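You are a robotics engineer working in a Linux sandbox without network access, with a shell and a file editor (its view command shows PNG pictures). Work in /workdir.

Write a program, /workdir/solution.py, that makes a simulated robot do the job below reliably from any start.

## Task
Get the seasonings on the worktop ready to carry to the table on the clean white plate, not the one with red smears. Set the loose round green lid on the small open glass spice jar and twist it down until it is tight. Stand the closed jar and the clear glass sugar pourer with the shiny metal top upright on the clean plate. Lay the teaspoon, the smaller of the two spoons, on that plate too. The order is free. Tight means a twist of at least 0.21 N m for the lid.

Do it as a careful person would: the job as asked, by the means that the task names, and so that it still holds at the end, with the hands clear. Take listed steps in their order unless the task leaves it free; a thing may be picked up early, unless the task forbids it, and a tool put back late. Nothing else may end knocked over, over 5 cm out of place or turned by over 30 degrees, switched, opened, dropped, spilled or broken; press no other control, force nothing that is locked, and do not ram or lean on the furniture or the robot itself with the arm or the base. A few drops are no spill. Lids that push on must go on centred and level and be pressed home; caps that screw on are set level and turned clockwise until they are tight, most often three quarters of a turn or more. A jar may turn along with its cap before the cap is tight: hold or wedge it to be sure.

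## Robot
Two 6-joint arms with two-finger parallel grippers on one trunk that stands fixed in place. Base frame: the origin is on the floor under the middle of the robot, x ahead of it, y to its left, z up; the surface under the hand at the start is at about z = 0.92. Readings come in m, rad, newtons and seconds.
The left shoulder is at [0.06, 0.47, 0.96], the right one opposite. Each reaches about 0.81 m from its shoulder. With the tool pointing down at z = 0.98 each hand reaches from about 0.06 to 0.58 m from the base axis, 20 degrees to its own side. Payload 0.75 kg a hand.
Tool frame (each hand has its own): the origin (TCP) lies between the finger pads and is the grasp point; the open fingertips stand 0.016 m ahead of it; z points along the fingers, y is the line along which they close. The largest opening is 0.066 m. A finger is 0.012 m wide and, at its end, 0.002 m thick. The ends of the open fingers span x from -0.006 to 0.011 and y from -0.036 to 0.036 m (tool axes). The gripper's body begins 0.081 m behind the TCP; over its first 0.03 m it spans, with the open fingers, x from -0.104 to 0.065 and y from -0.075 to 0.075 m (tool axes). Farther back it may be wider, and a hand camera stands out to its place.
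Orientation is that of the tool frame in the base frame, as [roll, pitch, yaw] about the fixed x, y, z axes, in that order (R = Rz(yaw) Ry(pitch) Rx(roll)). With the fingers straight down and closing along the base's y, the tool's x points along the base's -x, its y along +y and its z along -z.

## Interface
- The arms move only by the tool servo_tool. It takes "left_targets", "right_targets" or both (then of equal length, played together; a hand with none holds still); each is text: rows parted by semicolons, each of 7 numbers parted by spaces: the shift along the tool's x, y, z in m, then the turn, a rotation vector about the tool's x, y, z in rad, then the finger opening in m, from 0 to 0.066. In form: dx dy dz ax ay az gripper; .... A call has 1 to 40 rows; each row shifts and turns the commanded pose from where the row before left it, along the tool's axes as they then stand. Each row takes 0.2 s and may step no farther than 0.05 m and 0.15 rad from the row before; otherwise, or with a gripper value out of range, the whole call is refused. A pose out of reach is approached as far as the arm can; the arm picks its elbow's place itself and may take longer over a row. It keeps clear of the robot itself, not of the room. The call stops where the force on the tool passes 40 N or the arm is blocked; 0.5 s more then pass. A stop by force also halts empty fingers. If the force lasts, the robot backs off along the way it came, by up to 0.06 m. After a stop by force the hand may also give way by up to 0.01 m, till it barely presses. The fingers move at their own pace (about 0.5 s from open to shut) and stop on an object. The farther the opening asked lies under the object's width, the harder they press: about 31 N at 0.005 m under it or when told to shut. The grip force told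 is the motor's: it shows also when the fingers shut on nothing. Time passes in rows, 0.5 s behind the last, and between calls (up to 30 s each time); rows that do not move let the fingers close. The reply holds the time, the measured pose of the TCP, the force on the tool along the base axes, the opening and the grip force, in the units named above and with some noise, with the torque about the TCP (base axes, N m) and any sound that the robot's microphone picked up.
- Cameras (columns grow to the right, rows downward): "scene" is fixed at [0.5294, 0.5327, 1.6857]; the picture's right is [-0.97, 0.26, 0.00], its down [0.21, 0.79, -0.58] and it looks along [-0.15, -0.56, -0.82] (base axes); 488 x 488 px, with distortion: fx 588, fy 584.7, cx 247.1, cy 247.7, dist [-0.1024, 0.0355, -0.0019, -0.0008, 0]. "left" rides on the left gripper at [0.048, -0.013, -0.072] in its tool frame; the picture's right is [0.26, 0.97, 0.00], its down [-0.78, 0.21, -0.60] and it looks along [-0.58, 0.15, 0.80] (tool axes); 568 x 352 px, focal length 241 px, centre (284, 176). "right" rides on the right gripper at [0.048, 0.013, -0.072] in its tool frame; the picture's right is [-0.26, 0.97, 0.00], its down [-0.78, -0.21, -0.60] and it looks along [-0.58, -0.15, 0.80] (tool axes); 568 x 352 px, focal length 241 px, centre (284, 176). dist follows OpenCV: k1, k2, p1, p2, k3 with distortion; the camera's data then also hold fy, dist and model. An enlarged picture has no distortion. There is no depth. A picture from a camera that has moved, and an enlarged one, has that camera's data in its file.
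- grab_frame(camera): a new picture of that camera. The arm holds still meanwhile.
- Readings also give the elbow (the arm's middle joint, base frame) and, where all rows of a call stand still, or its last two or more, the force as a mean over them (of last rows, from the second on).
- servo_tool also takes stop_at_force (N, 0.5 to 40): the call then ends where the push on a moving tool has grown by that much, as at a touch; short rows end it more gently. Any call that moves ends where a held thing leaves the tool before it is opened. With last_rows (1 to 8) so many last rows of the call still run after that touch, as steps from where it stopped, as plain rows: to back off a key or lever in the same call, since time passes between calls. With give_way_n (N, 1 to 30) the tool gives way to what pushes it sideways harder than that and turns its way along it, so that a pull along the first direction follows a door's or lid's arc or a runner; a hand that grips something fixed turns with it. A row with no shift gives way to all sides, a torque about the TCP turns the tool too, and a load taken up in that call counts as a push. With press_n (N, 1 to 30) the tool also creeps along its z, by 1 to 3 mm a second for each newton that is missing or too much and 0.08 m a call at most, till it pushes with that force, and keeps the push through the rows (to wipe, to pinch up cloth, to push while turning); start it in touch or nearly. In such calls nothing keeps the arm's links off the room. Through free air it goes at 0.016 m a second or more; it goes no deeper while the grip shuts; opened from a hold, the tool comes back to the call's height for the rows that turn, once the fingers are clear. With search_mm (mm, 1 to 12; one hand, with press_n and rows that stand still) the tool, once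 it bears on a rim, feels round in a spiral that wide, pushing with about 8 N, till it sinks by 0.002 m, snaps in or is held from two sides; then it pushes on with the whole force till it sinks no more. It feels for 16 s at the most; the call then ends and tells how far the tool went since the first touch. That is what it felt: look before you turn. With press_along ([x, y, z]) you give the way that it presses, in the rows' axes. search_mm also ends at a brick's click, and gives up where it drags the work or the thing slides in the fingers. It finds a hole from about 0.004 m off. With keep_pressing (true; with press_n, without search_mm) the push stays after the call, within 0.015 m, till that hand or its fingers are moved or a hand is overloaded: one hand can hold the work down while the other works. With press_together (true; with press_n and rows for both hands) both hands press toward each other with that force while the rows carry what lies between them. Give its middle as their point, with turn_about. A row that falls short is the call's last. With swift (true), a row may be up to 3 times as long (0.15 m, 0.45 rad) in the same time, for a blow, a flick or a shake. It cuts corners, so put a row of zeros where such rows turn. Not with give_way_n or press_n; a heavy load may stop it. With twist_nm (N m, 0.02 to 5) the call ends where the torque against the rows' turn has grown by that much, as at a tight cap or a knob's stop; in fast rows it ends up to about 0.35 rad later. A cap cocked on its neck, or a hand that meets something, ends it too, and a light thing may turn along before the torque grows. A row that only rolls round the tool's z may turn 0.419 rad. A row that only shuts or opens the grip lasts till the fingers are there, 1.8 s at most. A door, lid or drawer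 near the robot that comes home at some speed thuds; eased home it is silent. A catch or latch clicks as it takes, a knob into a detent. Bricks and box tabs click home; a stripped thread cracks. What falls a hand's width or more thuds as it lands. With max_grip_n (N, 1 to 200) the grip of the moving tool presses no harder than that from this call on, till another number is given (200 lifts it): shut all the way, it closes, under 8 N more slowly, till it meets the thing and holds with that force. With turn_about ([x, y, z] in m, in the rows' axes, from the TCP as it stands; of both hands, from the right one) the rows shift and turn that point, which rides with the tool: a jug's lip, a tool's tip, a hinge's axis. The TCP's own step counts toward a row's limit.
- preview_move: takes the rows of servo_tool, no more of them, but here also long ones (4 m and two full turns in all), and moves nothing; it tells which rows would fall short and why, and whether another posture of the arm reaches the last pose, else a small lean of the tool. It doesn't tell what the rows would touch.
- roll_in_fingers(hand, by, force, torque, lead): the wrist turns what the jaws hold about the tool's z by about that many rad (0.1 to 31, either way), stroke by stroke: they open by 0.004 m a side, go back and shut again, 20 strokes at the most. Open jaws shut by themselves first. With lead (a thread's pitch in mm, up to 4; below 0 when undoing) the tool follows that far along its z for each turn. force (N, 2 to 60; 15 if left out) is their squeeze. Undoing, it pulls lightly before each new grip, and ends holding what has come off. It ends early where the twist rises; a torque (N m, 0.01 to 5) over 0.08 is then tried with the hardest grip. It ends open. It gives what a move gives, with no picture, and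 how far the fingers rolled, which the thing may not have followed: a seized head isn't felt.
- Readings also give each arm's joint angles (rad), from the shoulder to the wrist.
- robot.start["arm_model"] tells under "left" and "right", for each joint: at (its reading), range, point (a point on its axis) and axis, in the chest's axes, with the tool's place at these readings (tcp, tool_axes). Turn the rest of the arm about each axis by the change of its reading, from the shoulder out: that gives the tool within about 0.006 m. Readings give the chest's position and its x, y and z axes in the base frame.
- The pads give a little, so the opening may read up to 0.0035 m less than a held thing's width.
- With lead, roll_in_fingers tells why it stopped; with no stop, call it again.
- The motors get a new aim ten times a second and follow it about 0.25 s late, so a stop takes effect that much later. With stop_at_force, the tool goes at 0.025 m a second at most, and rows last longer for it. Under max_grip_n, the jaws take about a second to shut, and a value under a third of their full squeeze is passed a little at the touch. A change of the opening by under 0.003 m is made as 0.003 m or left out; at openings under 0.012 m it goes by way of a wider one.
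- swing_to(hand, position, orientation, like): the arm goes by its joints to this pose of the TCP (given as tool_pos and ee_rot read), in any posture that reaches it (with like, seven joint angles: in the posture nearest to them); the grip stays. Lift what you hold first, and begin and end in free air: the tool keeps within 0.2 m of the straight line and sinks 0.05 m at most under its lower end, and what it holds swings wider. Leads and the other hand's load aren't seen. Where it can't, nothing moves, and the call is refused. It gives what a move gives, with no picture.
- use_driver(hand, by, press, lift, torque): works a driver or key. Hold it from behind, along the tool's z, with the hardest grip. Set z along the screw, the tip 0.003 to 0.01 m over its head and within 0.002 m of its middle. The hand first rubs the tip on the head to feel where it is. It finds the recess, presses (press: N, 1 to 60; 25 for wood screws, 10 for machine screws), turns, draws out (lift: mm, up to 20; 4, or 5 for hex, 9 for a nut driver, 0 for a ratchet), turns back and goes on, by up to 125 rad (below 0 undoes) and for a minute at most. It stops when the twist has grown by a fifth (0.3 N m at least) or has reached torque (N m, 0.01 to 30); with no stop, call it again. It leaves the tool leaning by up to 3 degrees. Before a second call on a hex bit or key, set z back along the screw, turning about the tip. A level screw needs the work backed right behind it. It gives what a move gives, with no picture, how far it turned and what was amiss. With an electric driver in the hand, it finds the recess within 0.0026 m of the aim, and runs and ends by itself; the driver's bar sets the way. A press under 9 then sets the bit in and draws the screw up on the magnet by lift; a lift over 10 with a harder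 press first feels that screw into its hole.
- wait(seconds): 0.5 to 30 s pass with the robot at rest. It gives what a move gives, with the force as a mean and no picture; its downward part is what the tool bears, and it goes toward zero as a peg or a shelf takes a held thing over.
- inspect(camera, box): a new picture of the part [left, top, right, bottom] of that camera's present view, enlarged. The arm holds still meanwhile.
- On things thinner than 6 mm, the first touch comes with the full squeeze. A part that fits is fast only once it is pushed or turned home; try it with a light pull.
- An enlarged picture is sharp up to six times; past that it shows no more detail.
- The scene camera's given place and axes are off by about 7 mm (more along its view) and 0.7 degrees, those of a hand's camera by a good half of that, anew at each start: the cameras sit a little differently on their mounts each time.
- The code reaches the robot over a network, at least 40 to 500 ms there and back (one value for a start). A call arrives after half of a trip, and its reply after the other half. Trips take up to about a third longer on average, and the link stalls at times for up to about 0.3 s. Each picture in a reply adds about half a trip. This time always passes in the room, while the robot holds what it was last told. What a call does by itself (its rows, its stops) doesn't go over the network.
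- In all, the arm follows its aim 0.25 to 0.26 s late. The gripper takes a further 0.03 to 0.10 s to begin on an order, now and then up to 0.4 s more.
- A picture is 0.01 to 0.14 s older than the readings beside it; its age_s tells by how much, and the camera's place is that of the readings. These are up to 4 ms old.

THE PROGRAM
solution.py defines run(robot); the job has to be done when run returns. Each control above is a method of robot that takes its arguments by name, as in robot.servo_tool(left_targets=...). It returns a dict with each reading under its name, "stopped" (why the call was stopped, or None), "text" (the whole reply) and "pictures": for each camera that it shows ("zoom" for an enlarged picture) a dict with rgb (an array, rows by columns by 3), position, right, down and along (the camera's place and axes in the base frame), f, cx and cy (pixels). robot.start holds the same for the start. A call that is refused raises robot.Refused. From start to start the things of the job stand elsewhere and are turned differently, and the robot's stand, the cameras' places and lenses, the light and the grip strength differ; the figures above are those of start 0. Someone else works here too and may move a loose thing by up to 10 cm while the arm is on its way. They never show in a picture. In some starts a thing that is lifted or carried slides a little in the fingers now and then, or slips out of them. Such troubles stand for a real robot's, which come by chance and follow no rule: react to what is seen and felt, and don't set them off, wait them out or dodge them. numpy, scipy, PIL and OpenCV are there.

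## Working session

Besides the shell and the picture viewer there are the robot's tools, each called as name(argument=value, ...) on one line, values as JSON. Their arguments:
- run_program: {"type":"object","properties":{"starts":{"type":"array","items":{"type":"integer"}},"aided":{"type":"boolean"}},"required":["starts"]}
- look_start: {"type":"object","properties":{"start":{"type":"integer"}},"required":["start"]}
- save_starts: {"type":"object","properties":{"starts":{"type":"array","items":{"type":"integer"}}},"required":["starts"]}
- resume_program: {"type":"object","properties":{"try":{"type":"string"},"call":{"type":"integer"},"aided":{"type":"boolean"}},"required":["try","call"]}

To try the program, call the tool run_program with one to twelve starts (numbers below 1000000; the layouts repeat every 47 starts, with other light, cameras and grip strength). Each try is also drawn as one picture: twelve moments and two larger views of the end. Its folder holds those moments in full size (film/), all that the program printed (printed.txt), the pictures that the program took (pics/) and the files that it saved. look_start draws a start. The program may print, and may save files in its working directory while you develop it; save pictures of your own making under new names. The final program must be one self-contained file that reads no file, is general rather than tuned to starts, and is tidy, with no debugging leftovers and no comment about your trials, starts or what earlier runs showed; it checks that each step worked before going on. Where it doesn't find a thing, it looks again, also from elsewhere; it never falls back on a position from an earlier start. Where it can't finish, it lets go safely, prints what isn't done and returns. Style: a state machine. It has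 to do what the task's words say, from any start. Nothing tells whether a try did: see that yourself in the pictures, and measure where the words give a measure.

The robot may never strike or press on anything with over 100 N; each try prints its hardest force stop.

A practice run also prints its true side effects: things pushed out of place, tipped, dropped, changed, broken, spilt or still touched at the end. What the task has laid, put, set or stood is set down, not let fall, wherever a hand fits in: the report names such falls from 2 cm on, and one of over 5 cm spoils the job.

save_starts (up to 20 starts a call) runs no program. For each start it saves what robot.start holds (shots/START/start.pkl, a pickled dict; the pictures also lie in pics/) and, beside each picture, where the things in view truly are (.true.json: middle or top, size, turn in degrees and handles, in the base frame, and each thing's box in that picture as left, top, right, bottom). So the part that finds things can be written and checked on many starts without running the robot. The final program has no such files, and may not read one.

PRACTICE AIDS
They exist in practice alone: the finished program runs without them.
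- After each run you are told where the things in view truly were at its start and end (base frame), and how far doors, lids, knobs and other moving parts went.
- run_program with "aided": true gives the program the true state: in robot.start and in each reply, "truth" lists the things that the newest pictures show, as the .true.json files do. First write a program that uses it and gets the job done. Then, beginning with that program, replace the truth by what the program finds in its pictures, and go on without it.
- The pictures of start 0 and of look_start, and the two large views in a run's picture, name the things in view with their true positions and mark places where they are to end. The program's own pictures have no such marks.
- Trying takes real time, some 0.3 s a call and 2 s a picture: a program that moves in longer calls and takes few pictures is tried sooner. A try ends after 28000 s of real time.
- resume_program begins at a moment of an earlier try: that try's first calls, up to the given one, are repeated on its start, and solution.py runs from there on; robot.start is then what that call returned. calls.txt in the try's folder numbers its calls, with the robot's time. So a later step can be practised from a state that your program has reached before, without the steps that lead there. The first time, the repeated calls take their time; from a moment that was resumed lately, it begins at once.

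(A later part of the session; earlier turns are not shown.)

```bash
cd /workdir && ls && wc -l src/* exp/* tools/*
```

```text
exp
pics
runs
shots
solution.py
src
start0
tools
view
   106 src/a_kin.py
   207 src/b_arm.py
   239 src/c_cal.py
   113 src/d_find.py
   346 src/e_plan.py
   355 src/f_job.py
    43 exp/common.py
    20 exp/dev.py
    20 exp/e2.py
    37 exp/e3.py
    15 exp/e4.py
    15 exp/e5.py
    30 exp/e6.py
    19 exp/e7.py
    22 exp/e8.py
    33 exp/kin2.py
    28 exp/rec.py
     4 exp/snap.py
    17 exp/sv.py
    69 tools/align.py
    75 tools/ba.py
     6 tools/build.py
    25 tools/dry.py
    32 tools/fit.py
    26 tools/geo.py
    24 tools/kin.py
    80 tools/lib.py
    15 tools/mont.py
     8 tools/resume.py
    19 tools/stats_.py
    35 tools/tr.py
  2083 total
```

```bash
cd /workdir && cat src/a_kin.py src/b_arm.py
```

```text
"""Puts the teaspoon, the sugar pourer and the closed spice jar on the clean plate.

The arms calibrate themselves on the grain of the worktop, find the things by their shapes
and colours in the hand cameras, and work through the job as a state machine (class Job).
Lengths are in m, angles in rad; poses are 4 x 4 matrices in the base frame.
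"""
import collections
import contextlib
import copy
import itertools

import cv2
import numpy as np
from scipy import ndimage
from scipy.spatial.transform import Rotation

TABLE = 0.92
OPEN = 0.066
SHOULDER = {"left": np.array([0.06, 0.47, 0.96]), "right": np.array([0.06, -0.47, 0.96])}
UPPER_ARM, FOREARM, HAND, ELBOW_SET = 0.30594, 0.3, 0.1997, 0.1974
JOINT_LOW = np.array([-2.5, -1.7, 0.33, -2.0, -1.7, -2.93])
JOINT_HIGH = np.array([2.5, 1.25, 2.9, 2.0, 2.12, 2.93])
UP = np.array([0.0, 0.0, 1.0])


# ---------------------------------------------------------------- geometry

def rot_y(a):
    c, s = np.cos(a), np.sin(a)
    return np.array([[c, 0, s], [0, 1, 0], [-s, 0, c]])


def rot_z(a):
    c, s = np.cos(a), np.sin(a)
    return np.array([[c, -s, 0], [s, c, 0], [0, 0, 1]])


def rot(vector):
    return cv2.Rodrigues(np.asarray(vector, float))[0]


def rotvec(matrix):
    return Rotation.from_matrix(matrix).as_rotvec()


def pose(position=(0, 0, 0), axes=np.eye(3)):
    out = np.eye(4)
    out[:3, :3], out[:3, 3] = axes, position
    return out


def apply(frame, points):
    return np.asarray(points) @ frame[:3, :3].T + frame[:3, 3]


def shifted(frame, shift):
    return pose(frame[:3, 3] + shift, frame[:3, :3])


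def difference(a, b):
    """Shift and turn that lead from pose b to pose a, in base axes."""
    return np.r_[a[:3, 3] - b[:3, 3], rotvec(a[:3, :3] @ b[:3, :3].T)]


def wrap(angle):
    return (angle + np.pi) % (2 * np.pi) - np.pi


def heading(angle):
    return np.array([np.cos(angle), np.sin(angle), 0.0])


def tool_axes(azimuth, pitch, roll=0.0):
    """Fingers straight down at pitch 0, level toward the azimuth at pitch pi / 2."""
    return rot_z(azimuth) @ rot_y(np.pi - pitch) @ rot_z(roll)


def forward(side, q):
    waist = rot_z(q[0])
    fore = waist @ rot_y(q[1] + q[2])
    axes = fore @ rot_z(q[3]) @ rot_y(q[4]) @ rot_z(q[5])
    upper = waist @ rot_y(q[1] + ELBOW_SET)
    return pose(SHOULDER[side] + UPPER_ARM * upper[:, 2] + FOREARM * fore[:, 2] + HAND * axes[:, 2], axes)


def inverse(side, frame):
    """Joint angles for a tool pose, with the forearm rolled least; None if it is too far."""
    wrist = frame[:3, 3] - HAND * frame[:3, 2] - SHOULDER[side]
    cosine = (wrist @ wrist - UPPER_ARM ** 2 - FOREARM ** 2) / (2 * UPPER_ARM * FOREARM)
    if abs(cosine) > 1:
        return None
    bend = np.arccos(cosine)
    waist = np.arctan2(wrist[1], wrist[0])
    upper = (np.arctan2(np.hypot(*wrist[:2]), wrist[2])
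             - np.arctan2(FOREARM * np.sin(bend), UPPER_ARM + FOREARM * cosine))
    m = (rot_z(waist) @ rot_y(upper + bend)).T @ frame[:3, :3]
    s = 1 if m[0, 2] >= 0 else -1
    return np.array([waist, upper - ELBOW_SET, bend + ELBOW_SET, np.arctan2(s * m[1, 2], s * m[0, 2]),
                     s * np.arccos(np.clip(m[2, 2], -1, 1)), np.arctan2(s * m[2, 1], -s * m[2, 0])])


def jacobian(function, x):
    base = function(x)
    return np.array([difference(function(x + 1e-5 * e), base) / 1e-5 for e in np.eye(len(x))]).T


# ---------------------------------------------------------------- arms

# What calibration finds for an arm: joint offsets, shift and turn of the camera on its mount,
# shift of the fingers on the wrist, shift and tilt of the arm's foot.
ERROR_SPREAD = np.array([0.012] * 3 + [0.045] * 3 + [0.004] * 3 + [0.005] * 3 + [0.001] * 3
                        + [0.004, 0.004, 0.002, 0.003, 0.003])
# How far a joint's command runs ahead of it when it turns forward and backward: a part from
# friction alone (rad) and a part that grows with the weight it bears (rad per N m).
LAG_FORWARD = np.array([[0.002, 0.006, 0.006, 0, 0.001, 0], [0, -0.0019, -0.0008, 0, -0.007, 0]])
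LAG_BACKWARD = np.array([[-0.002, -0.016, 0.0, 0, -0.007, 0], [0, -0.0042, -0.0022, 0, -0.009, 0]])
LEAST_TURN = np.array([0.001, 0.004, 0.001, 0, 0.001, 0])
# The hand behind its fingers as boxes in tool axes: finger rail, camera, housing, wrist.
HAND_BOXES = [((-0.03, 0.03), (-0.075, 0.075), (-0.111, -0.07)), ((0.02, 0.066), (-0.035, 0.035), (-0.1, -0.058)),
              ((-0.104, -0.03), (-0.03, 0.03), (-0.135, -0.085)), ((-0.035, 0.035), (-0.04, 0.04), (-0.24, -0.111))]
HAND_CORNERS = np.array([(0, 0.033, 0.016), (0, -0.033, 0.016)] + [c for b in HAND_BOXES for c in itertools.product(*b)])
FINGER_HULL = np.array([[0.01, 0, 0.016], [-0.001, 0, 0.016], [0.01, 0.002, 0.016], [0.029, 0, -0.042],
                        [0.029, 0.015, -0.042], [0.024, 0.035, -0.046], [-0.016, 0, -0.065], [-0.012, 0.06, -0.055]])


class SceneCamera:
    """The fixed camera, treated like one on a hand that never moves."""

    side, joints, width = "scene", None, 0.0
    spread = np.array([1e-6] * 6 + [0.008] * 3 + [0.012] * 3 + [1e-6] * 8)

    def __init__(self):
        self.errors = np.zeros(len(self.spread))
        self.wood = [0.44, -0.04, 5.0]

    @staticmethod
    def tool_at(joints, errors=None):
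        return np.eye(4)


class Arm:
    """One arm, steered in true poses: it allows for its own errors and for the friction in its joints."""

    spread = ERROR_SPREAD

    def __init__(self, robot, side):
        self.robot, self.side = robot, side
        self.errors = np.zeros(len(ERROR_SPREAD))
        self.grip, self.load = OPEN, 0.0
        self.wood = [0.44, -0.04, 5.0]
        self.note(robot.start)
        self.aim, self.adrift = self.joints, True

    def note(self, reply):
        self.reply = reply
        self.width = reply[self.side + "_gripper_width"]
        q = np.delete(reply[self.side + "_joint angles"], 2) * ([-1, 1, 1, -1, 1, -1] if self.side == "left" else 1)
        slopes = jacobian(lambda x: forward(self.side, x), q)[:3]
        self.joints = q + np.linalg.pinv(slopes) @ (reply[self.side + "_tool_pos"] - forward(self.side, q)[:3, 3])

    def foot(self, errors):
        tilt = rot([errors[18], errors[19], 0])
        return pose(errors[15:18] + SHOULDER[self.side] - tilt @ SHOULDER[self.side], tilt)

    def tool_at(self, joints, errors=None):
        errors = self.errors if errors is None else errors
        return self.foot(errors) @ forward(self.side, joints + errors[:6]) @ pose(errors[12:15])

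    @property
    def tool(self):
        return self.tool_at(self.joints)

    def finger_hulls(self):
        return [apply(self.tool, (FINGER_HULL + [0, self.width / 2, 0]) * [1, side, 1]) for side in (-1, 1)]

    def body_hulls(self):
        """Corners of the hand's parts, the forearm and the upper arm."""
        cube = 0.04 * np.array(list(itertools.product((-1, 1), repeat=3)))
        wrist, elbow = apply(self.tool, [0, 0, -HAND]), np.array(self.reply[self.side + "_elbow"])
        return ([apply(self.tool, list(itertools.product(*box))) for box in HAND_BOXES]
                + [np.r_[wrist + cube, elbow + 1.5 * cube], np.r_[elbow + 1.5 * cube, SHOULDER[self.side] + 2 * cube]])

    def azimuth(self, point):
        return np.arctan2(*(point[:2] - SHOULDER[self.side][:2])[::-1])

    def reach(self, point):
        return np.linalg.norm(point[:2] - SHOULDER[self.side][:2])

    def solve(self, target, margin=0.0):
        """The joint readings at which the tool truly has this pose, or None if it is out of reach."""
        frame = np.linalg.inv(self.foot(self.errors)) @ target @ pose(-self.errors[12:15])
        q = inverse(self.side, frame)
        if q is not None and abs(q[4]) < 0.35:
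            # The wrist is nearly straight: keep the hand in the arm's plane, or the forearm would flip.
            turn = wrap(self.azimuth(frame[:3, 3]) - np.arctan2(frame[1, 2], frame[0, 2]))
            q = inverse(self.side, pose(frame[:3, 3], rot_z(turn) @ frame[:3, :3])) if abs(turn) < 0.06 else None
        if q is None:
            return None
        q = q - self.errors[:6]
        return q if np.all(q > JOINT_LOW + margin) and np.all(q < JOINT_HIGH - margin) else None

    def lag(self, q, ways):
        """How far the commands must run ahead before the joints follow, each going its way."""
        arms = np.sin([q[1] + ELBOW_SET, q[1] + q[2], q[1] + q[2] + q[4]])
        shares = arms * (np.array([6.4, 3.8, 0.7]) + 9.8 * self.load * np.array([UPPER_ARM, FOREARM, HAND]))
        torque = np.array([0, shares.sum(), shares[1:].sum(), 0, shares[2], 0])
        return np.where(ways > 0, LAG_FORWARD[0] + LAG_FORWARD[1] * torque, LAG_BACKWARD[0] + LAG_BACKWARD[1] * torque)

    def send(self, aims, **options):
        """Plays joint commands as rows of servo_tool; tells whether all of them ran."""
        rows, frame = [], forward(self.side, self.aim)
        for a, b in zip([self.aim] + aims, aims):
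            step = difference(forward(self.side, b), forward(self.side, a))
            parts = int(max(np.linalg.norm(step[:3]) / 0.046, np.linalg.norm(step[3:]) / 0.142)) + 1
            for k in range(1, parts + 1):
                target = forward(self.side, a + (b - a) * k / parts)
                row = np.linalg.inv(frame) @ target
                rows.append(" ".join(f"{v:.6f}" for v in (*row[:3, 3], *rotvec(row[:3, :3]), self.grip)))
                frame = target
        self.aim = aims[-1]
        for k in range(0, len(rows), 40):
            self.note(self.robot.servo_tool(**{self.side + "_targets": "; ".join(rows[k:k + 40])}, **options))
            if self.reply["stopped"] or "out of reach" in self.reply["text"]:
                self.aim, self.adrift = self.joints, True
                return False
        return True

    def follow(self, path, **options):
        """Leads the joints along a path of readings, each commanded ahead by its lag."""
        lead, turned, aims = self.aim - self.joints, self.joints, []
        for q in path:
            moving = abs(q - turned) >= LEAST_TURN
            ways = np.sign(q - turned)
            lead = np.where(moving, self.lag(q, ways), lead)
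            turned = np.where(moving, q, turned)
            aims.append(turned + lead)
        return self.send(aims, **options)

    def swing(self, target):
        """Goes to a pose joint by joint, for long ways high over the things."""
        start, end = self.joints, self.solve(target)
        step = difference(target, self.tool)
        count = max(np.linalg.norm(step[:3]) / 0.028, np.linalg.norm(step[3:]) / 0.1, abs(end - start).max() / 0.1)
        for rise in np.arange(0, 0.4, 0.04):
            path = [start + s * (end - start) - [0, rise * np.sin(np.pi * s), 0, 0, 0, 0] for s in ease(count)]
            heights = [apply(self.tool_at(q), HAND_CORNERS)[:, 2].min() for q in path]
            if min(heights) > min(heights[0], heights[-1]) - 0.008:
                break
        return self.follow(path)

    def glide(self, targets, pace=0.012, **options):
        """Goes through poses in straight lines, by `pace` a row."""
        corners = [self.tool] + list(targets)
        steps = [difference(b, a) for a, b in zip(corners, corners[1:])]
        marks = np.cumsum([0] + [max(np.linalg.norm(s[:3]), 0.15 * np.linalg.norm(s[3:]), 1e-6) for s in steps])
        path = []
        for s in ease(marks[-1] / pace):
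            k = min(np.searchsorted(marks, s * marks[-1]), len(steps)) - 1
            part = steps[k] * (s * marks[-1] - marks[k]) / (marks[k + 1] - marks[k])
            path.append(self.solve(pose(corners[k][:3, 3] + part[:3], rot(part[3:]) @ corners[k][:3, :3]), -0.05))
        return self.follow([q for q in path if q is not None], **options)

    def settle(self, target, within=0.0013, tries=5):
        """Corrects what friction has left over; the sticky shoulder is moved only if it must be."""
        weights = np.array([1 / 0.0003] * 3 + [1 / 0.005] * 3)
        for _ in range(tries):
            miss = difference(target, self.tool)
            if np.linalg.norm(miss[:3]) < within and np.linalg.norm(miss[3:]) < 12 * within:
                break
            slopes = jacobian(self.tool_at, self.joints) * weights[:, None]
            for shoulder in (1 / 0.01, 1e5):
                damping = np.diag([10, shoulder, 10, 50, 10, 10]) ** 2
                change = np.linalg.solve(slopes.T @ slopes + damping, slopes.T @ (miss * weights))
                if abs(change[1]) > 0.004:
                    break
            ways = np.sign(change)
            slack = np.maximum(ways * (self.joints + self.lag(self.joints, ways) - self.aim) - LEAST_TURN / 2, 0)
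            aim = self.aim + np.where(abs(change) >= LEAST_TURN, change + ways * slack * (LEAST_TURN > 0), 0)
            if not self.send([aim, aim]):
                break
        return np.linalg.norm(difference(target, self.tool)[:3])

    def anchor(self):
        """Ties the command to the arm's present place, after calls that leave it unknown."""
        here = forward(self.side, self.joints)
        with contextlib.suppress(self.robot.Refused):
            self.note(self.robot.swing_to(hand=self.side, position=here[:3, 3].tolist(),
                                          orientation=Rotation.from_matrix(here[:3, :3]).as_euler("xyz").tolist(),
                                          like=list(self.reply[self.side + "_joint angles"])))
            self.aim, self.adrift = self.joints if inverse(self.side, here) is None else inverse(self.side, here), False

    def roll(self, angle):
        """Turns the wrist alone; gives the torque that it then meets."""
        self.send([self.aim + [0, 0, 0, 0, 0, angle]])
        return -self.tool[:3, 2] @ self.reply[self.side + "_torque"]

    def seek(self):
        """Presses what the hand holds down on a rim and feels round till it sinks."""
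        rows = "; ".join([f"0 0 0 0 0 0 {self.grip}"] * 5)
        self.note(self.robot.servo_tool(**{self.side + "_targets": rows}, press_n=8, search_mm=5))
        self.aim, self.adrift = self.joints, True

    def set_grip(self, opening, **options):
        self.grip = float(np.clip(opening, 0, OPEN))
        self.send([self.aim] * 2, **options)


def ease(count):
    """Shares of a way that start and end gently, about `count` steps' worth."""
    t = np.linspace(0, 1, int(1.3 * count) + 3)[1:]
    return t - 0.8 * np.sin(2 * np.pi * t) / (2 * np.pi)
```

```bash
cd /workdir && cat src/c_cal.py src/d_find.py
```

```text
# ---------------------------------------------------------------- pictures

def blur(image, sigma):
    return cv2.GaussianBlur(image, (0, 0), sigma)


def sample(image, uv):
    """Bilinear values of an image at an array of pixel places; 0 outside."""
    flat = np.asarray(uv, np.float32).reshape(-1, 2)
    padded = np.zeros((-(-len(flat) // 1024) * 1024, 2), np.float32)
    padded[:len(flat)] = flat
    values = cv2.remap(image, padded.reshape(-1, 1024, 2), None, cv2.INTER_LINEAR)
    return values.reshape((-1,) + image.shape[2:])[:len(flat)].reshape(uv.shape[:-1] + image.shape[2:])


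class Sheet:
    """A grid over the worktop: rows run along x, columns along y."""

    def __init__(self, step, x=(0.18, 0.82), y=(-0.56, 0.56)):
        self.step, self.origin = step, np.array([x[0], y[0]])
        self.shape = (round((x[1] - x[0]) / step), round((y[1] - y[0]) / step))

    def place(self, cells, height=0.0):
        xy = self.origin + self.step * np.asarray(cells, float)
        return np.concatenate([xy, np.full(xy.shape[:-1] + (1,), TABLE + height)], -1)

    def points(self, height=0.0):
        return self.place(np.moveaxis(np.indices(self.shape), 0, -1), height)

    def cells(self, points):
        return (np.asarray(points)[..., :2] - self.origin) / self.step


def ramp(x, zero, one):
    return np.clip((x - zero) / (one - zero), 0, 1)


class View:
    """A picture, the place from which it was truly taken, and what its colours suggest."""

    def __init__(self, owner, picture, hidden=()):
        self.owner, self.joints, self.rgb = owner, owner.joints, np.asarray(picture["rgb"])
        self.lens = np.array([[picture["f"], 0, picture["cx"]],
                              [0, picture.get("fy", picture["f"]), picture["cy"]], [0, 0, 1]])
        if picture.get("dist") is not None:
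            self.rgb = cv2.undistort(self.rgb, self.lens, np.array(picture["dist"]))
        u, _, vt = np.linalg.svd(np.array([picture["right"], picture["down"], picture["along"]]).T)
        self.mount = np.linalg.inv(owner.tool_at(self.joints, 0 * owner.errors)) @ pose(picture["position"], u @ vt)
        self.slack = np.zeros(6)
        self.update()
        self.clear = np.ones(self.rgb.shape[:2], np.float32)
        self.clear = self.without(hidden).clear
        self.read_colours()

    def in_tool(self, errors):
        return pose(self.mount[:3, 3] + errors[6:9], rot(errors[9:12]) @ self.mount[:3, :3])

    def model(self, errors):
        return self.owner.tool_at(self.joints, errors) @ self.in_tool(errors)

    def update(self):
        frame = self.model(self.owner.errors)
        self.eye, self.axes = frame[:3, 3] + self.slack[:3], rot(self.slack[3:]) @ frame[:3, :3]

    def without(self, bodies):
        """This view, less the parts of the picture that bodies with these corners cover."""
        view = copy.copy(self)
        view.clear = self.clear.copy()
        for corners in bodies:
            ahead = corners[(corners - self.eye) @ self.axes[:, 2] > 0.006]
            if len(ahead):
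                hull = cv2.convexHull(self.project(ahead).astype(np.int32))
                cv2.fillConvexPoly(view.clear, hull, 0)
                cv2.polylines(view.clear, [hull], True, 0, 7)
        return view

    def project(self, points):
        q = (np.asarray(points) - self.eye) @ (self.axes @ self.lens.T)
        return np.where(q[..., 2:] > 0.005, q[..., :2] / np.maximum(q[..., 2:], 0.005), -1000.0)

    def from_above(self, image, sheet, height=0.0):
        """The image as it falls on a level plane, on the sheet's grid."""
        plane = np.array([[0, sheet.step, sheet.origin[0]], [sheet.step, 0, sheet.origin[1]],
                          [0, 0, TABLE + height]])
        plane[:, 2] -= self.eye
        ahead = (np.arange(sheet.shape[0])[:, None] * (self.axes[:, 2] @ plane[:, 1])
                 + np.arange(sheet.shape[1]) * (self.axes[:, 2] @ plane[:, 0]) > -self.axes[:, 2] @ plane[:, 2])
        return ahead * cv2.warpPerspective(image, self.lens @ self.axes.T @ plane, sheet.shape[::-1],
                                           flags=cv2.INTER_LINEAR | cv2.WARP_INVERSE_MAP)

    def read_colours(self):
        """Rates each pixel from 0 to 1 for the colours of the job, with the wood as the colour standard."""
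        red, light, blue = np.moveaxis(np.log(blur(self.rgb.astype(np.float32), 0.8) + 4), 2, 0)
        warm, green = red - blue, light - 0.67 * red - 0.33 * blue
        wood = (warm > 0.22) & (warm < 0.8) & (abs(green + 0.03) < 0.1) & (light > 4.3) & (self.clear > 0)
        if wood.mean() > 0.03:
            self.owner.wood = [float(np.median(x[wood])) for x in (warm, green, light)]
        warm, green, light = warm / self.owner.wood[0], green - self.owner.wood[1], light - self.owner.wood[2]
        plain = ramp(abs(green - 0.01), 0.15, 0.07)
        pale = plain * ramp(warm, 0.85, 0.25) * ramp(warm, -0.7, -0.4)
        white = pale * ramp(cv2.morphologyEx(light, cv2.MORPH_OPEN, np.ones((7, 7))), 0.1, 0.35)
        olive = ramp(green, 0.07, 0.19) * ramp(green, 0.48, 0.38) * ramp(warm, 0.2, 0.5) * ramp(warm, 2.0, 1.5)
        self.colours = {
            "wood": plain * ramp(warm, 0.5, 0.75) * ramp(warm, 1.9, 1.5) * ramp(light, -0.9, -0.6),
            "white": white, "pale": pale, "grey": pale - white, "olive": olive,
            "jar": np.minimum(olive + pale * ramp(light, -0.15, 0.1), 1),
            "green": ramp(green, 0.12, 0.5) * ramp(warm, -0.9, -0.6) * ramp(warm, 0.9, 0.6)}


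# ---------------------------------------------------------------- self-calibration

GRAIN = Sheet(0.001)
SLACK_SPREAD = np.array([0.0002] * 3 + [0.0006] * 3)
FINGER_OUTLINE = np.array([[0.0164, -0.004], [0.0098, 0.016], [-0.0008, 0.016], [-0.004, -0.004]])


def grain(view, fine, coarse):
    """The wood's grain between two scales (mm) as seen from above, and where it shows."""
    shown = view.from_above(view.colours["wood"] * view.clear, GRAIN) > 0.5
    near = np.zeros(GRAIN.shape, np.uint8)
    drop = view.eye[2] - TABLE
    cv2.circle(near, GRAIN.cells(view.eye).astype(int)[::-1].tolist(), int(min(2.5 * drop, 0.002 * view.lens[0, 0]) / GRAIN.step), 1, -1)
    mask = cv2.erode(near & shown, np.ones((7, 7), np.uint8)).astype(np.float32)
    grey = np.log(view.from_above(view.rgb[..., 1:].sum(2).astype(np.float32), GRAIN) + 10) * mask
    band = blur(grey, fine) / (blur(mask, fine) + 1e-4) - blur(grey, coarse) / (blur(mask, coarse) + 1e-4)
    band *= mask
    size = (6 * coarse + 1,) * 2
    return band / np.sqrt(cv2.blur(band * band, size) / (cv2.blur(mask, size) + 1e-4) + 1e-5), mask


def match_grain(first, second, reach, half=24):
    """Cells of one grain picture, their places in another, and how well those are fixed along y."""
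    (a, mask_a), (b, mask_b) = first, second
    shared = cv2.blur(mask_a * mask_b, (2 * half, 2 * half))
    ri, rj = half + reach[0], half + reach[1]
    found = []
    for i, j in np.argwhere(shared[ri:-ri:28, rj:-rj:28] > 0.6) * 28 + (ri, rj):
        r = cv2.matchTemplate(b[i - ri:i + ri, j - rj:j + rj], a[i - half:i + half, j - half:j + half],
                              cv2.TM_CCOEFF_NORMED)
        m, n = np.unravel_index(r.argmax(), r.shape)
        if r[m, n] < 0.55 or m in (0, len(r) - 1):
            continue
        bend_x = 2 * r[m, n] - r[m - 1, n] - r[m + 1, n] + 1e-9
        bend_y, dn = 0.0, 0.0
        if 2 <= n < r.shape[1] - 2:
            bend_y = (2 * r[m, n] - r[m, n - 2] - r[m, n + 2]) / 4 + 1e-9
            dn = (r[m, n + 2] - r[m, n - 2]) / (8 * bend_y)
        dm = (r[m + 1, n] - r[m - 1, n]) / (2 * bend_x)
        found.append((i, j, i + m + dm - reach[0], j + n + dn - reach[1], min(bend_y / bend_x, 1) ** 0.5))
    return np.array(found).reshape(-1, 5)


def hit_table(view, rays):
    """Where rays of a camera meet the worktop, and how that changes with the camera's pose."""
    d = rays @ view.axes.T
    d *= (TABLE - view.eye[2]) / d[:, 2:]
    by_shift = np.eye(3)[:2] - (d[:, :2] / d[:, 2:])[:, :, None] * UP
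    return (view.eye + d)[:, :2], np.concatenate([by_shift, np.cross(d[:, None], by_shift)], 2)


def finger_pixels(view, mount, corners, opening):
    """Pixels of points (tool x, z) on the inner faces of the two fingers."""
    points = np.array([[[x, s * opening / 2, z] for x, z in corners] for s in (-1, 1)])
    q = (points - mount[..., None, None, :3, 3]) @ (mount[..., None, :3, :3] @ view.lens.T)
    return q[..., :2] / q[..., 2:]


def find_fingertips(views):
    """Pixels of the open fingertips, which stand still in a hand's pictures while all else moves."""
    view = views[0]
    light = np.mean([np.minimum(v.rgb.max(2), 130) for v in views], 0).astype(np.float32)
    light = blur(light, 0.8)
    best = view.mount
    for step, gap in ((0.0016, 3.0), (0.0005, 1.5), (0.00015, 1.2)):
        mounts = np.array([shifted(best, step * np.array(s)) for s in itertools.product(range(-7, 8), repeat=3)])
        corners = finger_pixels(view, mounts, FINGER_OUTLINE, OPEN)
        edges = np.diff(corners, axis=2)
        normals = edges[..., ::-1] * np.array([[[1, -1]], [[-1, 1]]]) / np.linalg.norm(edges, axis=-1, keepdims=True)
        along = corners[:, :, :-1] + edges * np.linspace(0.1, 0.9, 9).reshape(-1, 1, 1, 1, 1)
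        contrast = sample(light, along + gap * normals) - sample(light, along - gap * normals)
        best = mounts[contrast.sum((0, 2, 3)).argmax()]
    return finger_pixels(view, best, FINGER_OUTLINE[1:3], OPEN).mean(1)


def adjust(views, pairs, tips, noise):
    """One robust least-squares step on the arms' joint and camera errors; gives the share of good matches."""
    owners = list(dict.fromkeys(view.owner for view in views))
    size = len(ERROR_SPREAD)
    own = {owner: slice(size * k, size * (k + 1)) for k, owner in enumerate(owners)}
    start = size * len(owners)
    state = np.concatenate([owner.errors for owner in owners] + [view.slack for view in views])
    weight = np.concatenate([owner.spread for owner in owners] + [SLACK_SPREAD] * len(views)) ** -2
    normal, gradient = np.diag(weight), -weight * state
    chains = np.zeros((len(views), 6, len(state)))
    for i, view in enumerate(views):
        chains[i, :, own[view.owner]] = jacobian(view.model, view.owner.errors)
        chains[i, :, start + 6 * i:start + 6 * i + 6] = np.eye(6)
    good = []
    for (i, j), (rays_i, rays_j, firm) in pairs.items():
        (a, by_i), (b, by_j) = hit_table(views[i], rays_i), hit_table(views[j], rays_j)
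        w = np.c_[np.ones(len(firm)), firm] / noise
        good += list(abs(a - b)[:, 0] < 3 * noise)
        w /= np.sqrt(1 + ((a - b) * w) ** 2)
        rows = (by_i * w[..., None]).reshape(-1, 6) @ chains[i] - (by_j * w[..., None]).reshape(-1, 6) @ chains[j]
        normal += rows.T @ rows
        gradient -= rows.T @ ((a - b) * w).ravel()
    for arm in tips:
        view = next(v for v in views if v.owner is arm)
        miss = np.array([(finger_pixels(view, view.in_tool(arm.errors + e), FINGER_OUTLINE[1:3], OPEN).mean(1)
                          - tips[arm]).ravel() for e in np.r_[np.zeros((1, size)), 1e-5 * np.eye(size)]]) / 0.7
        rows = (miss[1:] - miss[0]).T / 1e-5
        normal[own[arm], own[arm]] += rows.T @ rows
        gradient[own[arm]] -= rows.T @ miss[0]
    state += np.linalg.solve(normal, gradient)
    for owner in owners:
        owner.errors = state[own[owner]]
    for view, slack in zip(views, state[start:].reshape(-1, 6)):
        view.slack = slack
        view.update()
    return np.mean(good) if good else 0.0


def calibrate(views, tips):
    """Finds the errors of joints and camera mounts that make the wood's grain agree in all views."""
    share = 0.0
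    for scales, reach, noise in (((2, 8), (26, 26), 0.004), ((2, 8), (12, 18), 0.0015),
                                 ((1, 4), (4, 10), 0.0005), ((1, 4), (3, 8), 0.0003)):
        layers = [grain(view, *scales) for view in views]
        pairs = {}
        for i, j in itertools.combinations(range(len(views)), 2):
            found = match_grain(layers[i], layers[j], reach)
            if len(found) > 3:
                pairs[i, j] = ((GRAIN.place(found[:, :2]) - views[i].eye) @ views[i].axes,
                               (GRAIN.place(found[:, 2:4]) - views[j].eye) @ views[j].axes, found[:, 4])
        for _ in range(5):
            share = adjust(views, pairs, tips, noise)
    return share


# ---------------------------------------------------------------- finding the things

# Round things as parts: colour, radius, lowest and highest point, weight in the score.
ROUND_PARTS = {
    "plate": [("white", 0.1, 0.02, 0.02, 1.0)],
    "lid": [("green", 0.0193, 0.0, 0.018, 1.0)],
    "jar": [("jar", 0.0205, 0.002, 0.073, 0.5), ("olive", 0.0195, 0.057, 0.073, 0.7)],
    "pourer": [("grey", 0.031, 0.003, 0.032, 0.8), ("pale", 0.028, 0.092, 0.102, 0.3)],
}
# The teaspoon from the end of its handle to the tip of its bowl: place along it, half width, height.
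SPOON = np.array([[-0.065, 0.0045, 0.002], [-0.053, 0.0045, 0.0025], [-0.04, 0.004, 0.004], [-0.027, 0.0037, 0.006],
                  [-0.014, 0.0032, 0.009], [-0.001, 0.0026, 0.0115], [0.012, 0.002, 0.013], [0.028, 0.008, 0.01],
                  [0.037, 0.013, 0.009], [0.047, 0.0145, 0.009], [0.057, 0.013, 0.009], [0.066, 0.008, 0.009]])
# A colour that each thing shows, whichever way it is seen, at a height over its middle.
CUES = {"plate": ("white", 0.01), "lid": ("green", 0.009), "jar": ("olive", 0.062), "pourer": ("grey", 0.018),
        "spoon": ("grey", 0.009)}
SURE = {"plate": 0.4, "lid": 0.4, "jar": 0.3, "pourer": 0.3, "spoon": 0.25}
SEARCH = Sheet(0.004, y=(-0.5, 0.5))


def round_outline(radius, low, high, places, eye, gap):
    """Points just inside and just outside the outline of upright cylinders, as an eye sees them."""
    offset = eye[:2] - places[:, :2]
    limit = np.arccos(np.minimum(radius / np.linalg.norm(offset, axis=1, keepdims=True), 1))
    count, levels = (15, 0) if high == low else (7, 2 if high - low < radius else 4)
    arc = np.linspace(-0.9, 0.9, count)
    front, back = arc * limit, np.pi + arc * (np.pi - limit)
    angles = np.c_[front if eye[2] > low else back, back if eye[2] > high else front, np.tile([-1, 1], levels) * limit]
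    angles += np.arctan2(offset[:, 1:], offset[:, :1])
    heights = np.r_[[low] * count, [high] * count, np.repeat(np.linspace(low, high, levels + 2)[1:-1], 2)]
    lift = np.r_[[-0.6] * count, [0.6] * count, [0] * 2 * levels] * (high > low)
    return [np.stack([places[:, :1] + (radius + g) * np.cos(angles), places[:, 1:2] + (radius + g) * np.sin(angles),
                      np.broadcast_to(heights + g * lift, angles.shape)], -1) for g in (-gap, gap)]


def spoon_outline(places, gap):
    sides = []
    for g in (-gap, gap):
        half = np.maximum(SPOON[:, 1] + g, 0)
        along = np.r_[SPOON[:, 0], SPOON[:, 0], -0.069 - g, -0.069 - g, 0.07 + g, 0.07 + g]
        across = np.r_[half, -half, 0.001, -0.001, 0.001, -0.001]
        heights = np.r_[SPOON[:, 2], SPOON[:, 2], 0.002, 0.002, 0.009, 0.009]
        c, s = np.cos(places[:, 2:]), np.sin(places[:, 2:])
        sides.append(np.stack([places[:, :1] + c * along - s * across, places[:, 1:2] + s * along + c * across,
                               np.broadcast_to(heights, (len(places), len(heights)))], -1))
    return sides


def match(name, places, views, gap, floor=0.0):
    """How well a thing's outline fits the pictures at each place (x, y, turn), and how much of it they show."""
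    total, seen = np.zeros(len(places)), np.zeros(len(places))
    for view in views:
        if name == "spoon":
            parts = [("grey", 1.0, spoon_outline(places, gap))]
        else:
            parts = [(colour, weight, round_outline(radius, low, high, places, view.eye - (TABLE + floor) * UP, gap))
                     for colour, radius, low, high, weight in ROUND_PARTS[name]]
        distance = np.linalg.norm(view.eye - np.c_[places[:, :2], [TABLE + floor] * len(places)], axis=1)
        near = np.minimum(0.001 * view.lens[0, 0] / distance, 1.7) ** 2
        for colour, weight, outline in parts:
            inner, outer = (view.project(points + (TABLE + floor) * UP) for points in outline)
            shown = sample(view.clear, inner) * sample(view.clear, outer)
            step = sample(view.colours[colour], inner) - sample(view.colours[colour], outer)
            total += near * weight * (shown * step).mean(1)
            seen += near * weight * shown.mean(1)
    return total / (seen + 0.1), seen


def refine(name, place, views, floor=0.0):
    turns = (-1, 0, 1) if name == "spoon" else (0,)
    moves = np.array(list(itertools.product((-1, 0, 1), (-1, 0, 1), turns))) * [1, 1, 20]
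    for step, gap in ((0.003, 0.005), (0.0015, 0.003), (0.0007, 0.002), (0.0003, 0.0015)):
        for _ in range(5):
            best = moves[match(name, place + step * moves, views, gap, floor)[0].argmax()]
            place = place + step * best
            if not best.any():
                break
    return place


def find(name, views, near=None, within=0.0, floor=0.0):
    """The place (x, y, turn) where the pictures show a thing best, and its score."""
    colour, height = CUES[name]
    seen = sum(v.from_above(v.clear, SEARCH, floor + height) for v in views)
    cue = sum(v.from_above(v.colours[colour] * v.clear, SEARCH, floor + height) for v in views) / (seen + 0.2)
    if name == "plate":
        cue = cv2.blur(cue * np.minimum(seen, 1), (31, 31)) / (cv2.blur(np.minimum(seen, 1), (31, 31)) + 0.1)
    places = SEARCH.place(np.argwhere(cue > 0.4)) * [1, 1, 0]
    if name == "spoon":
        # The cue marks the bowl; try the handle all round it.
        bowls = (cv2.blur(cue, (3, 3)) > 0.4) & (cv2.blur(cue, (15, 15)) < 0.4)
        turns = np.arange(0, 2 * np.pi, 0.09)
        places = (SEARCH.place(np.argwhere(bowls))[:, None] * [1, 1, 0]
                  + np.c_[-0.047 * np.cos(turns), -0.047 * np.sin(turns), turns]).reshape(-1, 3)
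    if near is not None:
        places = places[np.linalg.norm(places[:, :2] - near[:2], axis=1) < within]
    found = []
    scores = match(name, places, views, 0.006, floor)[0] if len(places) else np.zeros(0)
    while len(found) < 3 and len(places):
        place = refine(name, places[scores.argmax()], views, floor)
        found.append((match(name, place[None], views, 0.004, floor)[0][0], place))
        others = np.linalg.norm(places[:, :2] - places[scores.argmax(), :2], axis=1) > 0.025
        places, scores = places[others], scores[others]
    found.sort(key=lambda f: -f[0])
    return found


def fit_lid(place, views, floors):
    """The score, place and height of the lid's lower edge that suit the pictures best, for a lid off the worktop."""
    fits = [(refine("lid", place, views, floor), floor) for floor in floors]
    return max(((match("lid", p[None], views, 0.0015, floor)[0][0], p, floor) for p, floor in fits), key=lambda f: f[0])
```

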